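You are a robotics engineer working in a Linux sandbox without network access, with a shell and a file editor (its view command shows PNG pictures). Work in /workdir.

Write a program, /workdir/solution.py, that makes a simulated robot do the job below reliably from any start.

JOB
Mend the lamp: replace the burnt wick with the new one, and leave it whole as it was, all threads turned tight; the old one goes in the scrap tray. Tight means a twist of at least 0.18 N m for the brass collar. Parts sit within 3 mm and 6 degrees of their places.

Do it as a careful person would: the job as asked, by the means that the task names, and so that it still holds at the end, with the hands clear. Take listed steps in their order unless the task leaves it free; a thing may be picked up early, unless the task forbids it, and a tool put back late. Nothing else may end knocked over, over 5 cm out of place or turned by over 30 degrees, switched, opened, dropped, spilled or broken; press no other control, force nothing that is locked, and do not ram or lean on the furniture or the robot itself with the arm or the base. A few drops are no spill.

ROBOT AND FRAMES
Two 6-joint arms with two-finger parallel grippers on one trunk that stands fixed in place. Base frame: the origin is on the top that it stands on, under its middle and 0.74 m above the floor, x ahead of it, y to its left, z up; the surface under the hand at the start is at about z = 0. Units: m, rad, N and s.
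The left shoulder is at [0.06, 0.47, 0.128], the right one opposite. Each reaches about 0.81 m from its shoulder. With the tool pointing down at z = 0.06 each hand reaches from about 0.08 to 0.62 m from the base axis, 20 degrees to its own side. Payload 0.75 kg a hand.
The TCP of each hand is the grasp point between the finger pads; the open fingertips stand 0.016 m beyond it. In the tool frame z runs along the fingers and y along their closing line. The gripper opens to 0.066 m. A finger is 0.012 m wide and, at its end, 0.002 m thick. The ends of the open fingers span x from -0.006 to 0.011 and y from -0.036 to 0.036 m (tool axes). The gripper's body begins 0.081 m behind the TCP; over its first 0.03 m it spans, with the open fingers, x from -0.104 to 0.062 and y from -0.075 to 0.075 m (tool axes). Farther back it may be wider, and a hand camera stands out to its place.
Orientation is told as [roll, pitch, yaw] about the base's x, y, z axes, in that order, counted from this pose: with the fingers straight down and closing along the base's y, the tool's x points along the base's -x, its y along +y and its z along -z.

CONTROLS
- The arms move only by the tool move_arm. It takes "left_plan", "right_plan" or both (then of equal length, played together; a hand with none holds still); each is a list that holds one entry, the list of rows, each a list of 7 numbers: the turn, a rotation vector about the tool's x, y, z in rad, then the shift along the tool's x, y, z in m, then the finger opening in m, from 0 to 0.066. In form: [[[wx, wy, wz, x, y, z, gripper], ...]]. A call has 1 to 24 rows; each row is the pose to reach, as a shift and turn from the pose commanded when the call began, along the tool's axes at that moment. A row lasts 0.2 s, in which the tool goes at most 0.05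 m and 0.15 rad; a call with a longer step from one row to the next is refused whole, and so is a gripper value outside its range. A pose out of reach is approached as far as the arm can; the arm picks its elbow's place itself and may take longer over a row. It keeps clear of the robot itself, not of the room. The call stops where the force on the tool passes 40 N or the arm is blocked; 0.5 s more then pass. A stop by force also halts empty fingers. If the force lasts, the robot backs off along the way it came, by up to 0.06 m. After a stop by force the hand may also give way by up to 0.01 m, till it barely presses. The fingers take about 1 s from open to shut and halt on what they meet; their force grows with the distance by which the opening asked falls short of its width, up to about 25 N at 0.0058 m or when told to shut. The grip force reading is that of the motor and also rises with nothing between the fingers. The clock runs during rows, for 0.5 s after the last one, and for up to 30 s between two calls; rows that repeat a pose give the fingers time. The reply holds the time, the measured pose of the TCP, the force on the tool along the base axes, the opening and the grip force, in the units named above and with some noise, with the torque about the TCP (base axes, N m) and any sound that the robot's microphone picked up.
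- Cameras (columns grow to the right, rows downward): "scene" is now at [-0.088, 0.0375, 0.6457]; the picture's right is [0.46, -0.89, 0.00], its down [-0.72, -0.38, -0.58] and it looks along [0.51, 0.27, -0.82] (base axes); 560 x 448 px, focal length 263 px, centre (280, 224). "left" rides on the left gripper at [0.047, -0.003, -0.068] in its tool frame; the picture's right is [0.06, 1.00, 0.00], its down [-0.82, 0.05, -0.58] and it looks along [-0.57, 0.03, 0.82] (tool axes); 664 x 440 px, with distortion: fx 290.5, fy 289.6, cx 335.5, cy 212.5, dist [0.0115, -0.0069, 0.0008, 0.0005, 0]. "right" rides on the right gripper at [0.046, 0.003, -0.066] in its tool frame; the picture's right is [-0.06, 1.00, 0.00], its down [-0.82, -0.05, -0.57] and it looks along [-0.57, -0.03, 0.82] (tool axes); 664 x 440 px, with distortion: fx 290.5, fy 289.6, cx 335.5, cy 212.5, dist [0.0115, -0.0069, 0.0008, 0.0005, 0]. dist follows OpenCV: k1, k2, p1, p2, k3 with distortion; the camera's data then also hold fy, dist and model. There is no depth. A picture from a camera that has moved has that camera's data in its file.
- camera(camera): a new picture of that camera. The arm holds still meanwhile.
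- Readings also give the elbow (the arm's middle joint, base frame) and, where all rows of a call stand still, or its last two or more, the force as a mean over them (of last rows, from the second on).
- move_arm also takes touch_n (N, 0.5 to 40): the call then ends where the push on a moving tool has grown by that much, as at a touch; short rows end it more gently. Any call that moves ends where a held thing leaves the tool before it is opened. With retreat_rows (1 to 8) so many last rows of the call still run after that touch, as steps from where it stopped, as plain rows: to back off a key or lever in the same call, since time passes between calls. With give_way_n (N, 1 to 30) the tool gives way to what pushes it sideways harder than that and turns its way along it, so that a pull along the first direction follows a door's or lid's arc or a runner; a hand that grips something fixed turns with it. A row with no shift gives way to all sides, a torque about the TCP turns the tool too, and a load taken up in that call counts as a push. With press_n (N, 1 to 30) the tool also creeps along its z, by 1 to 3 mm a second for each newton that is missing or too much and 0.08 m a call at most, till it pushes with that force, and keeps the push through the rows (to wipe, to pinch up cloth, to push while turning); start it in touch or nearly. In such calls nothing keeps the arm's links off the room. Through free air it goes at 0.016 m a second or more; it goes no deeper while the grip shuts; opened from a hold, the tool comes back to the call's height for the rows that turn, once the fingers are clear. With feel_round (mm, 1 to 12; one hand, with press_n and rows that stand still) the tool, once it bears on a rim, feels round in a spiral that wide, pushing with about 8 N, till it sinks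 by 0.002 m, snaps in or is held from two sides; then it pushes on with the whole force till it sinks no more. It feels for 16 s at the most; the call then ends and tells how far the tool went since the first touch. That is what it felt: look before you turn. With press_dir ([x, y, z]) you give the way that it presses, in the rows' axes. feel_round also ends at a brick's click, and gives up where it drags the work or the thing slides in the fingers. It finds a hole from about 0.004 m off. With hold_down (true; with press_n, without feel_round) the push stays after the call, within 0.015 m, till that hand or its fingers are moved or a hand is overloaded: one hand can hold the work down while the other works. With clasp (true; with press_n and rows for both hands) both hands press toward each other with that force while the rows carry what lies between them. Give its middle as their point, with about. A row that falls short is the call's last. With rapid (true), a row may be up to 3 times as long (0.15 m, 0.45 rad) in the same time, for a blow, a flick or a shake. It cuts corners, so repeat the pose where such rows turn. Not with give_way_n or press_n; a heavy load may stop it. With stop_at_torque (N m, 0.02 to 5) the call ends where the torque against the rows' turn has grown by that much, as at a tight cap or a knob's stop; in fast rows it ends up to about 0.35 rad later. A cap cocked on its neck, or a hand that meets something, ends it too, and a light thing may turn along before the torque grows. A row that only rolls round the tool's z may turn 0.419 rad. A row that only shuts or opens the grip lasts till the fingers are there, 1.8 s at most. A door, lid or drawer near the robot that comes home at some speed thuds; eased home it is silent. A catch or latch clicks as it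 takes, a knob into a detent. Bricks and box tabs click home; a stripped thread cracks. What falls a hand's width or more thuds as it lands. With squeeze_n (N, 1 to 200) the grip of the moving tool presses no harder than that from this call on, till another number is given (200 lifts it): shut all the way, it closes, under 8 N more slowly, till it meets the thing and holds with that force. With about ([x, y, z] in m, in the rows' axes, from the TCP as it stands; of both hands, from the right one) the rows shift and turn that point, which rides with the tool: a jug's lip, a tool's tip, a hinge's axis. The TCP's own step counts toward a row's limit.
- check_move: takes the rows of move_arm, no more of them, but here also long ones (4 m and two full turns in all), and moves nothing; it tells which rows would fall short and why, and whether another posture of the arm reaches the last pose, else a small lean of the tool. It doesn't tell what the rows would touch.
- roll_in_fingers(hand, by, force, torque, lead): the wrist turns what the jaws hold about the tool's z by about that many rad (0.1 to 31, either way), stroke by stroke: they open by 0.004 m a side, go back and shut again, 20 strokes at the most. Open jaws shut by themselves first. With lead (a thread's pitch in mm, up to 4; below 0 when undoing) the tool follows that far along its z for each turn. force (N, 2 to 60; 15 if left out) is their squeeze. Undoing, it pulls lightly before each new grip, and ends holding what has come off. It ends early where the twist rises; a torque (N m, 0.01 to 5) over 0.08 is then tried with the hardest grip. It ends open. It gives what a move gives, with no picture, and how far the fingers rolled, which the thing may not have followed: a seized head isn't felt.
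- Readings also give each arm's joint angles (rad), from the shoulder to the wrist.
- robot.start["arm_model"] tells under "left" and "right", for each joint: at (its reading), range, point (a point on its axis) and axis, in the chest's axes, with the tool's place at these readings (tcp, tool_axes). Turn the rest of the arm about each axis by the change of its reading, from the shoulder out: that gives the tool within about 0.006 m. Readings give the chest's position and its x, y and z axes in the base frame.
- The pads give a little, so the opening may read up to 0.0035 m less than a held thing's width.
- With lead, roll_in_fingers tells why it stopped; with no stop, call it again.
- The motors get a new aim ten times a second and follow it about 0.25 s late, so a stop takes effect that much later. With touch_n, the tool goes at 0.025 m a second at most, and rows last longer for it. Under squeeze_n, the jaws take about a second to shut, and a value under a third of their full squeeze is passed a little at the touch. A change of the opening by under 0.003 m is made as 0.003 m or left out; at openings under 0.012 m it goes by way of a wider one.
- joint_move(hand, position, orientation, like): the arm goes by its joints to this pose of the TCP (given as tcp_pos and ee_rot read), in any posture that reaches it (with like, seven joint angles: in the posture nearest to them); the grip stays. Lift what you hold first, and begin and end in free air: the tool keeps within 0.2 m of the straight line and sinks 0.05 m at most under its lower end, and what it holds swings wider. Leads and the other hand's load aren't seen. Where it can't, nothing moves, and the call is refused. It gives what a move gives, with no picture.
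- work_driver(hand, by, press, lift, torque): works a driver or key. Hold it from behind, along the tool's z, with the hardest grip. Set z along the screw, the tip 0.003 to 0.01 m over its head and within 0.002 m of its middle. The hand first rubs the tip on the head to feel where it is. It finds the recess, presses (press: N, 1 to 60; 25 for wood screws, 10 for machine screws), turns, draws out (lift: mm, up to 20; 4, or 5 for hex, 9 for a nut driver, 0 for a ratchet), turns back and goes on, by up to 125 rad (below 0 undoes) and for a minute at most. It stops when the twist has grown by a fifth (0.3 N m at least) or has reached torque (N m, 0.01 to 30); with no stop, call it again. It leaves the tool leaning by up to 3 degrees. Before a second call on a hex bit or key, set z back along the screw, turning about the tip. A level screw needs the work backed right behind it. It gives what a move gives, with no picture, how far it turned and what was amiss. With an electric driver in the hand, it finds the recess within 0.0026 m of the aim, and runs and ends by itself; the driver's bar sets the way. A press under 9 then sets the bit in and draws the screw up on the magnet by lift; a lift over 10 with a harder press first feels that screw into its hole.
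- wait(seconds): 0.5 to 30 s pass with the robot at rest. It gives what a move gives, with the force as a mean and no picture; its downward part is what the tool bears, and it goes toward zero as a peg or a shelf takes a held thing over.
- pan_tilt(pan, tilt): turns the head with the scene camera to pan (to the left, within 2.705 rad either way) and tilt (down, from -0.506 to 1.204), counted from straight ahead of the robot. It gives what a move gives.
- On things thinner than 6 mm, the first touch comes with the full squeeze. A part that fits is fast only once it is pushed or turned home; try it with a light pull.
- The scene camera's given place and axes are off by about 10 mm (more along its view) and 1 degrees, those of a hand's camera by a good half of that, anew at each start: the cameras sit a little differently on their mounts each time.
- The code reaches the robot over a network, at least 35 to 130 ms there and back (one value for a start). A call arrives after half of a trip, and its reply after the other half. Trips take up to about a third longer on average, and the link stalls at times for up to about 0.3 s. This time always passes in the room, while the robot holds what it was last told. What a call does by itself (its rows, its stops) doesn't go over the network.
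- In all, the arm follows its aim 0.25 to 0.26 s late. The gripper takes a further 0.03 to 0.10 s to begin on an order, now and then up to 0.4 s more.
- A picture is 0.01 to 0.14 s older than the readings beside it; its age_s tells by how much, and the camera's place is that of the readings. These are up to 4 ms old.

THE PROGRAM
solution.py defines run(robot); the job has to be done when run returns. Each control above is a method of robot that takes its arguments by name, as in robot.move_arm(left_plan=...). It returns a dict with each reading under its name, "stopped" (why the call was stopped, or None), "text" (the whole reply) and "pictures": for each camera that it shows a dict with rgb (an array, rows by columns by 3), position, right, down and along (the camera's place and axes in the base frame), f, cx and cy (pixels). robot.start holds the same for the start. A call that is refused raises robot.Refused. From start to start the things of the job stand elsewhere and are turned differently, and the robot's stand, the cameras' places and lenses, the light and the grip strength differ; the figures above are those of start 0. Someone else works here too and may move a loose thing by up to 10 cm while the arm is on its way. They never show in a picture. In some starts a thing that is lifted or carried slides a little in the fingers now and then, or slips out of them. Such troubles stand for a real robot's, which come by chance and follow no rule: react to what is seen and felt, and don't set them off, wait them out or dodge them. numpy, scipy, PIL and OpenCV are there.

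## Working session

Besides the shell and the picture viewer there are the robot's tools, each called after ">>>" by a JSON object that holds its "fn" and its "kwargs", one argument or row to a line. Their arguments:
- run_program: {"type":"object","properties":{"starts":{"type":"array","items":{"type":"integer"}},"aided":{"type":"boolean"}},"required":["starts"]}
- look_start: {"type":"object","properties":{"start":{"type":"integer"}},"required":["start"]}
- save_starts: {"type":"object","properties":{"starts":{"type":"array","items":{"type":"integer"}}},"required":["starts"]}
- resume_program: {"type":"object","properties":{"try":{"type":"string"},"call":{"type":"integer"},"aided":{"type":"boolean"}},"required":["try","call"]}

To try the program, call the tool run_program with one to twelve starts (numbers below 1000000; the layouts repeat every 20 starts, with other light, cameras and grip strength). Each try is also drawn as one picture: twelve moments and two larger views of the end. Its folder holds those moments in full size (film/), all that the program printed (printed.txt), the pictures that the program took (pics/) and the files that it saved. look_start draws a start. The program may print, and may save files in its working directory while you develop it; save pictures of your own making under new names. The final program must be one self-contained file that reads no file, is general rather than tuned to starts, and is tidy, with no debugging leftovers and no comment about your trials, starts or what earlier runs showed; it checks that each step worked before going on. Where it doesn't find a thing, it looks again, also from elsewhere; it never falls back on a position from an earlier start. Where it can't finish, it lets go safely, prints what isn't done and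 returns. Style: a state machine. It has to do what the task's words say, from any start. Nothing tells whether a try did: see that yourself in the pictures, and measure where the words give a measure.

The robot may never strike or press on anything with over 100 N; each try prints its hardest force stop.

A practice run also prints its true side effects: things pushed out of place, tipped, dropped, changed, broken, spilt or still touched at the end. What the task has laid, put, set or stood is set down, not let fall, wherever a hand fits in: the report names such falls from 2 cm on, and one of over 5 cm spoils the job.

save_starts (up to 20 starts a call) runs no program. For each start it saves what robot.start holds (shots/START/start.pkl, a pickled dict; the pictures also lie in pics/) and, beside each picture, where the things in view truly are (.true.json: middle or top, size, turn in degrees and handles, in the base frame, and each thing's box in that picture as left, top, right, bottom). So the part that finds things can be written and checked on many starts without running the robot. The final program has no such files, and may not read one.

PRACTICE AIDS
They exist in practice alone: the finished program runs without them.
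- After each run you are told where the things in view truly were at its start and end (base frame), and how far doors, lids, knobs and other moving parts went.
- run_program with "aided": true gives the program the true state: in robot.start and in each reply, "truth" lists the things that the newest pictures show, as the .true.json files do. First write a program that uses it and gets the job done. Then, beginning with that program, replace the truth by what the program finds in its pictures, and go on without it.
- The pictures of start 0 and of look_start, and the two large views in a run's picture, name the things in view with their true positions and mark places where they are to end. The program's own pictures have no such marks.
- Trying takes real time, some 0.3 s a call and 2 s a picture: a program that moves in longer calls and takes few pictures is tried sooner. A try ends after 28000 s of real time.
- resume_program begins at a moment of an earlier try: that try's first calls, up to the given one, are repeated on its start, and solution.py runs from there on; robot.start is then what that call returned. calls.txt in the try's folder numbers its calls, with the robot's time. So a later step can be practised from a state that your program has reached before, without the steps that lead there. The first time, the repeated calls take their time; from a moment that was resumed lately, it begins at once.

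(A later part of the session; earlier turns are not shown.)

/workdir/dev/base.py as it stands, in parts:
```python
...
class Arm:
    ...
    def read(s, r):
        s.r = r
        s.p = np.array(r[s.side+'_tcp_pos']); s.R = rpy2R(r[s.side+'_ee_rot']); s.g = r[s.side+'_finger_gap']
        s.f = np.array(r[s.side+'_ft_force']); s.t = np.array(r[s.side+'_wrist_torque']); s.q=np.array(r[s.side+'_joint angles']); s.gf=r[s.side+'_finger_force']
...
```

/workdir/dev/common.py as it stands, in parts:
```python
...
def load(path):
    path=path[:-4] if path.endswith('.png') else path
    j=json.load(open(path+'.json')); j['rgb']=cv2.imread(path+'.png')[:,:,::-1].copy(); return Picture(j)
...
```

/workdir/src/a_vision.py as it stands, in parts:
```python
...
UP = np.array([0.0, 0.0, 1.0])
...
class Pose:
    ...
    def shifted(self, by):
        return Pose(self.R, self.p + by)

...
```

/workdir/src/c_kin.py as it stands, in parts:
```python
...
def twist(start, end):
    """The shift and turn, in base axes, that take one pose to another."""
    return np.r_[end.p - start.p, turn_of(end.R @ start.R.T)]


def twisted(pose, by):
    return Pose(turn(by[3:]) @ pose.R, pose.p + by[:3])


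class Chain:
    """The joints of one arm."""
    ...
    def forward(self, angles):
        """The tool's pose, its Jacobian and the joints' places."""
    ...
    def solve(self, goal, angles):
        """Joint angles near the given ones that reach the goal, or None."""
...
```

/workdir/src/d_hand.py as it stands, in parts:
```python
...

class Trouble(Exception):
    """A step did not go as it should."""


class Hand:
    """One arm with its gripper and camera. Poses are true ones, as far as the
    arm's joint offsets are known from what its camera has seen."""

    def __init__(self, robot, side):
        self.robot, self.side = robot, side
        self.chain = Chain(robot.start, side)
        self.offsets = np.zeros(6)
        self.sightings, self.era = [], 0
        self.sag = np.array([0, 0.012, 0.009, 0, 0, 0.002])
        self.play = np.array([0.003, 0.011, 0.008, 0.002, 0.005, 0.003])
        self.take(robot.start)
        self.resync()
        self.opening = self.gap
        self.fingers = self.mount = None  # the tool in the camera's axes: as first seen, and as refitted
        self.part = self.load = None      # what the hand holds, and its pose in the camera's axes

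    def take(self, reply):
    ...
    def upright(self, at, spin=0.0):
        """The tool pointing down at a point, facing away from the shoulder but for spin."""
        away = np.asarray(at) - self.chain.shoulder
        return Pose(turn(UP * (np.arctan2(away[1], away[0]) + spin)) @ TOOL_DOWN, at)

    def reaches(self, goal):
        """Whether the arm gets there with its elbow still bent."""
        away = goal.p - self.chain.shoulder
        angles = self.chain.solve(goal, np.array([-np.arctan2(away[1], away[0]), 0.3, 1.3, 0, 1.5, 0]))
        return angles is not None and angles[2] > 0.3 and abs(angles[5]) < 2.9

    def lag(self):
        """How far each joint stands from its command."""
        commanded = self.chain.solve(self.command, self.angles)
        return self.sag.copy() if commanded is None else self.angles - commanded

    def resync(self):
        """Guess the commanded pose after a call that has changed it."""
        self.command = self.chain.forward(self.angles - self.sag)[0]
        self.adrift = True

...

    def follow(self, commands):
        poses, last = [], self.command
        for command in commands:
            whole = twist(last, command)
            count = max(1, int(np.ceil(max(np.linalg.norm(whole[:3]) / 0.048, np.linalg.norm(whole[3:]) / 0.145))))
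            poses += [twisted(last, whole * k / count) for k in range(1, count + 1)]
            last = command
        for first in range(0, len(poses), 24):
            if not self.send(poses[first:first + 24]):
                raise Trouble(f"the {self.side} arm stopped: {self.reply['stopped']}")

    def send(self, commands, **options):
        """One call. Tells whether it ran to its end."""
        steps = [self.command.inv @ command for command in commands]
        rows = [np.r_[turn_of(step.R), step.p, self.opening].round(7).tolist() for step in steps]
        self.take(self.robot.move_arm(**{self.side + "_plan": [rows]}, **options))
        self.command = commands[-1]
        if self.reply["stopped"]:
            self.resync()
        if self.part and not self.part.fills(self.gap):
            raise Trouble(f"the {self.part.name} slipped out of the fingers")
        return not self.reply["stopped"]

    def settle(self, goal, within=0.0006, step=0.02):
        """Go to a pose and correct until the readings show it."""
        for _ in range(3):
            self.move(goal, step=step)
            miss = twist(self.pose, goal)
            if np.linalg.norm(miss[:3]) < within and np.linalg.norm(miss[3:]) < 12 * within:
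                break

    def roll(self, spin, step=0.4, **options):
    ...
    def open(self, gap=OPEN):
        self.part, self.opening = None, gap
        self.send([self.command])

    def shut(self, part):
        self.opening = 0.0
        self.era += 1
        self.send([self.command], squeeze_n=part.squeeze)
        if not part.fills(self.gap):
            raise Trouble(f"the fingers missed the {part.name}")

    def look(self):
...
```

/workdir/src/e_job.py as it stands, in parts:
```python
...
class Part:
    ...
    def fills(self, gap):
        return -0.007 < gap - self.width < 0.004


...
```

View /workdir/pics/m.png

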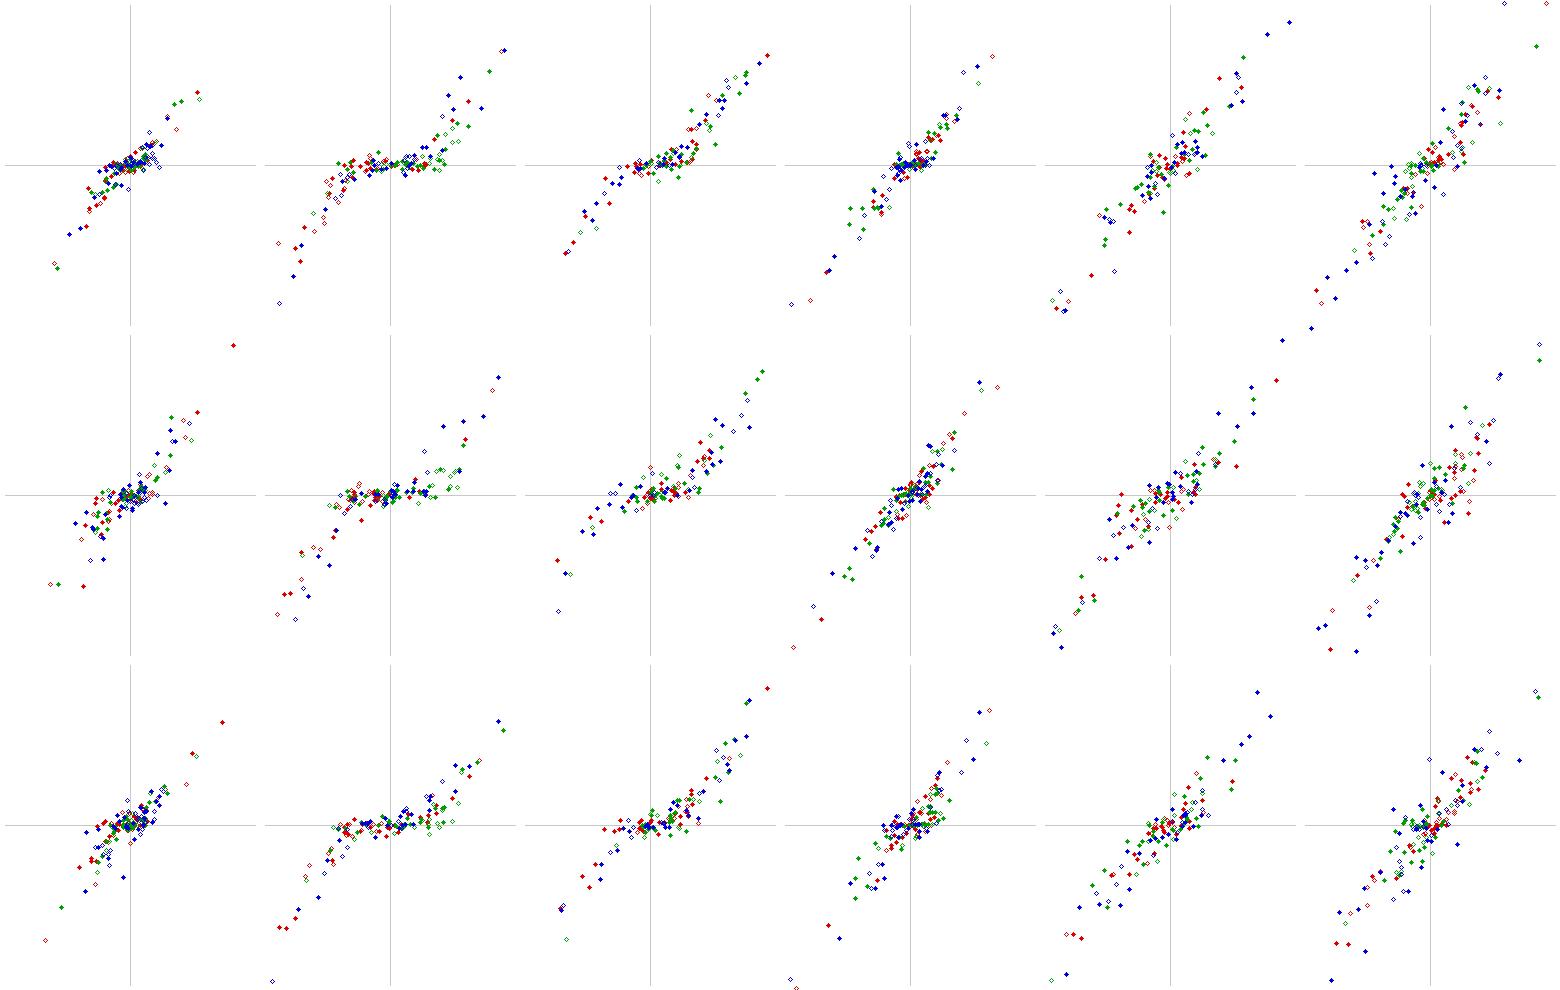

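```bash
cd /workdir/dev && cat > t23.py <<'EOF'
from common import *
from c_kin import *
from scipy.optimize import least_squares
np.set_printoptions(precision=2)
for si,run in enumerate(sys.argv[1:]):
  start=pickle.load(open(f'/workdir/shots/{run.split("start")[1]}/start.pkl','rb')); ch=Chain(start,'left')
  L=pickle.load(open(f'../runs/{run}/id.pkl','rb'))
  C=np.array([l[0] for l in L]); A=np.array([l[1] for l in L]); N=np.array([l[5] for l in L]); F=np.array([l[3] for l in L])
  seg=np.cumsum(N==12)
  for s in (1,2,3):
    k=np.where((seg==s)&(N!=12))[0]; R=[]; soft=[]
    for j in range(6):
        def res(x):
            u=C[k,j]+x[0]-A[k-1,j]
            return A[k,j]-A[k-1,j]-(u-np.clip(u,-x[1],x[1]))
        r=least_squares(res,[np.mean(A[k,j]-C[k,j]),0.003],loss='soft_l1',f_scale=0.002); R.append(res(r.x))
    R=np.array(R).T
    T=np.array([ch.forward(A[i])[1]@r for i,r in zip(k,R)])
    print(run,s,'tcp res mm',T[:,:3].std(0)*1000,'rot mrad',T[:,3:].std(0)*1000,'autocorr',np.array([np.corrcoef(T[1:,i],T[:-1,i])[0,1] for i in range(6)]), 'n1',np.linalg.norm(T[N[k]==1,:3],axis=1).mean()*1000,'n3',np.linalg.norm(T[N[k]==3,:3],axis=1).mean()*1000)
EOF
python3 t23.py 012_start0 012_start1 012_start2
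```

```text
012_start0 1 tcp res mm [0.44 0.43 0.56] rot mrad [1.59 2.79 2.04] autocorr [ 0.01  0.37 -0.05 -0.07 -0.03 -0.03] n1 0.6724346841893764 n3 0.9520131321711545
012_start0 2 tcp res mm [0.46 0.5  0.61] rot mrad [2.31 2.17 2.43] autocorr [ 0.05 -0.07 -0.06  0.08  0.01  0.18] n1 0.8362535573985096 n3 0.7947132990427447
012_start0 3 tcp res mm [0.51 0.49 0.52] rot mrad [2.02 2.43 3.49] autocorr [ 0.02  0.1  -0.13 -0.04  0.03 -0.09] n1 0.8935523672440392 n3 0.7017499525931506
012_start1 1 tcp res mm [0.58 0.55 0.55] rot mrad [2.07 2.93 2.51] autocorr [ 0.26  0.39 -0.1  -0.13  0.1  -0.12] n1 0.8538773426954096 n3 0.8902723969783217
012_start1 2 tcp res mm [0.65 0.64 0.76] rot mrad [1.89 2.73 1.67] autocorr [ 0.1   0.34  0.19 -0.15  0.05  0.07] n1 0.9597529209900572 n3 1.1602590702413078
012_start1 3 tcp res mm [0.8  0.64 0.61] rot mrad [2.34 2.85 2.87] autocorr [-0.19  0.01  0.22 -0.18  0.08 -0.45] n1 1.029231485130027 n3 1.0274019549343345
012_start2 1 tcp res mm [0.39 0.51 0.45] rot mrad [1.73 2.3  2.28] autocorr [ 0.18 -0.13 -0.08 -0.09 -0.03 -0.15] n1 0.5994794515844014 n3 0.8586652420655485
012_start2 2 tcp res mm [0.55 0.55 0.63] rot mrad [2.12 2.47 2.14] autocorr [-0.1  -0.15 -0.32 -0.11 -0.15 -0.15] n1 0.858334438248347 n3 1.0241198273710073
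012_start2 3 tcp res mm [0.53 0.54 0.63] rot mrad [2.74 1.95 2.89] autocorr [ 0.03  0.23  0.22 -0.01 -0.26 -0.16] n1 1.0135462777196982 n3 0.7238508711922954
```

```bash
cd /workdir && cp -r src src_old1 && python3 - <<'EOF'
import re
p='src/d_hand.py'; s=open(p).read()
s=s.replace('''class Trouble(Exception):
    """A step did not go as it should."""
''','''class Trouble(Exception):
    """A step did not go as it should. Thing is what has to be looked for anew."""

    def __init__(self, message, thing=None):
        super().__init__(message)
        self.thing = thing
''')
s=s.replace('''        self.sag = np.array([0, 0.012, 0.009, 0, 0, 0.002])
        self.play = np.array([0.003, 0.011, 0.008, 0.002, 0.005, 0.003])
        self.take(robot.start)
        self.resync()
''','''        self.take(robot.start)
        self.command = self.chain.forward(self.angles - self.friction(self.read)[0])[0]
        self.doubt = np.full(6, 0.01 ** 2)  # variance of each joint's command
''')
s=s.replace('''        self.part = self.load = None      # what the hand holds, and its pose in the camera's axes
''','''        self.part = None                  # what the hand holds
        self.grip = self.load = None      # its pose in the camera's axes: as it was taken, and as last seen
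''')
a=s.index('    def lag(self):'); b=s.index('    def follow(self')
s=s[:a]+'''    def friction(self, pose):
        """How far each joint sags behind its command, and how far it may stick to either side."""
        reach = np.linalg.norm((pose.p - self.chain.shoulder)[:2])
        return (np.array([0, 0.042 * reach - 0.0035, 0.007, 0, 0, 0]),
                np.array([0.003, 0.0228 * reach + 0.0022, 0.008, 0.0025, 0.004, 0.003]))

    def move(self, *goals, step=0.03, free=True):
        """Go along straight lines through the goals, each joint's command leading by its
        friction. What is missed in free air is made up for in later moves."""
        here, start = self.pose, self.angles + self.offsets
        angles, reached, heading, commands = start, start, np.zeros(6), []
        for goal in goals:
            whole = twist(here, goal)
            count = max(1, int(np.ceil(max(np.linalg.norm(whole[:3]) / step, np.linalg.norm(whole[3:]) / 0.12))))
            for k in range(1, count + 1):
                pose = twisted(here, whole * k / count)
                angles = self.chain.solve(pose, angles)
                if angles is None:
                    raise Trouble(f"a pose is out of the {self.side} arm's reach")
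                heading = np.where(np.abs(angles - reached) > 0.001, np.sign(angles - reached), heading)
                reached = np.where((angles - reached) * heading > 0, angles, reached)
                sag, play = self.friction(pose)
                aim = reached - self.offsets - sag + play * heading
                commands.append(self.chain.forward(aim)[0])
            here = goal
        self.follow(commands)
        if free:
            surprise = self.angles + self.offsets - reached
            self.doubt += 0.0005 ** 2 + min(0.006 * np.linalg.norm((reached - start)[:5]), 0.004) ** 2
            self.doubt += np.maximum(np.abs(surprise) - 0.005, 0) ** 2
            gain = self.doubt / (self.doubt + 0.002 ** 2) * ((heading != 0) | (np.abs(surprise) > 0.005))
            self.doubt *= 1 - gain
            self.command = self.chain.forward(aim + gain * surprise)[0]

    def relax(self):
        """Stay in place with no joint pushing."""
        self.move(self.pose, free=False)

    def press(self, depth):
        self.move(self.pose.shifted(-UP * depth), free=False)

'''+s[b:]
s=s.replace('''        if self.reply["stopped"]:
            self.resync()
        if self.part and not self.part.fills(self.gap):
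            raise Trouble(f"the {self.part.name} slipped out of the fingers")
''','''        if self.reply["stopped"]:
            self.command, self.doubt = self.read, np.full(6, 0.006 ** 2)
        if self.part and not self.part.fills(self.gap):
            part, self.part = self.part, None
            raise Trouble(f"the {part.name} slipped out of the fingers", part)
''')
s=s.replace('''    def settle(self, goal, within=0.0006, step=0.02):
        """Go to a pose and correct until the readings show it."""
        for _ in range(3):
            self.move(goal, step=step)
            miss = twist(self.pose, goal)
            if np.linalg.norm(miss[:3]) < within and np.linalg.norm(miss[3:]) < 12 * within:
                break
''','''    def settle(self, goal, within=0.001, step=0.02):
        """Go to a pose and correct until the readings show it."""
        for _ in range(4):
            self.move(goal, step=step)
            miss = twist(self.pose, goal)
            if max(np.linalg.norm(miss[:2]), abs(miss[2]) / 2, np.linalg.norm(miss[3:5]) / 10) < within:
                break
''')
s=s.replace('''        self.opening = 0.0
        self.era += 1
        self.send([self.command], squeeze_n=part.squeeze)
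        if not part.fills(self.gap):
            raise Trouble(f"the fingers missed the {part.name}")
''','''        self.relax()
        self.opening = 0.0
        self.era += 1
        self.send([self.command], squeeze_n=part.squeeze)
        if not part.fills(self.gap):
            raise Trouble(f"the fingers missed the {part.name}", part)
''')
open(p,'w').write(s)
EOF
cat > /tmp/reach.py <<'EOF'
import sys; sys.path.insert(0,'/workdir/dev')
from common import *
from e_job import *
class R: start=pickle.load(open('/workdir/shots/0/start.pkl','rb'))
h=Hand(R,'left'); print(R.start['arm_model']['right']['axis'])
for r in (0.15,0.2,0.3,0.4,0.45,0.5,0.53,0.56,0.58,0.6):
    zs=[z for z in np.arange(0,0.5,0.01) if h.reaches(h.upright(np.array([0.06+r*0.5,0.47-r*0.866,z])))]
    print(r, (min(zs),max(zs)) if zs else None)
EOF
python3 /tmp/reach.py
```

```text
[[0.0, 0.0, 1.0], [-0.0014, 1.0, 0.0], [0.0, 0.0, 0.0], [-0.0014, 1.0, 0.0], [0.9501, 0.0013, 0.3119], [-0.0009, 1.0, -0.0014], [-0.013, -0.0014, -0.9999]]
0.15 (np.float64(0.0), np.float64(0.39))
0.2 (np.float64(0.0), np.float64(0.4))
0.3 (np.float64(0.0), np.float64(0.4))
0.4 (np.float64(0.0), np.float64(0.36))
0.45 (np.float64(0.0), np.float64(0.32))
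0.5 (np.float64(0.0), np.float64(0.26))
0.53 (np.float64(0.0), np.float64(0.22))
0.56 (np.float64(0.0), np.float64(0.15))
0.58 (np.float64(0.0), np.float64(0.1))
0.6 (np.float64(0.0), np.float64(0.0))
```

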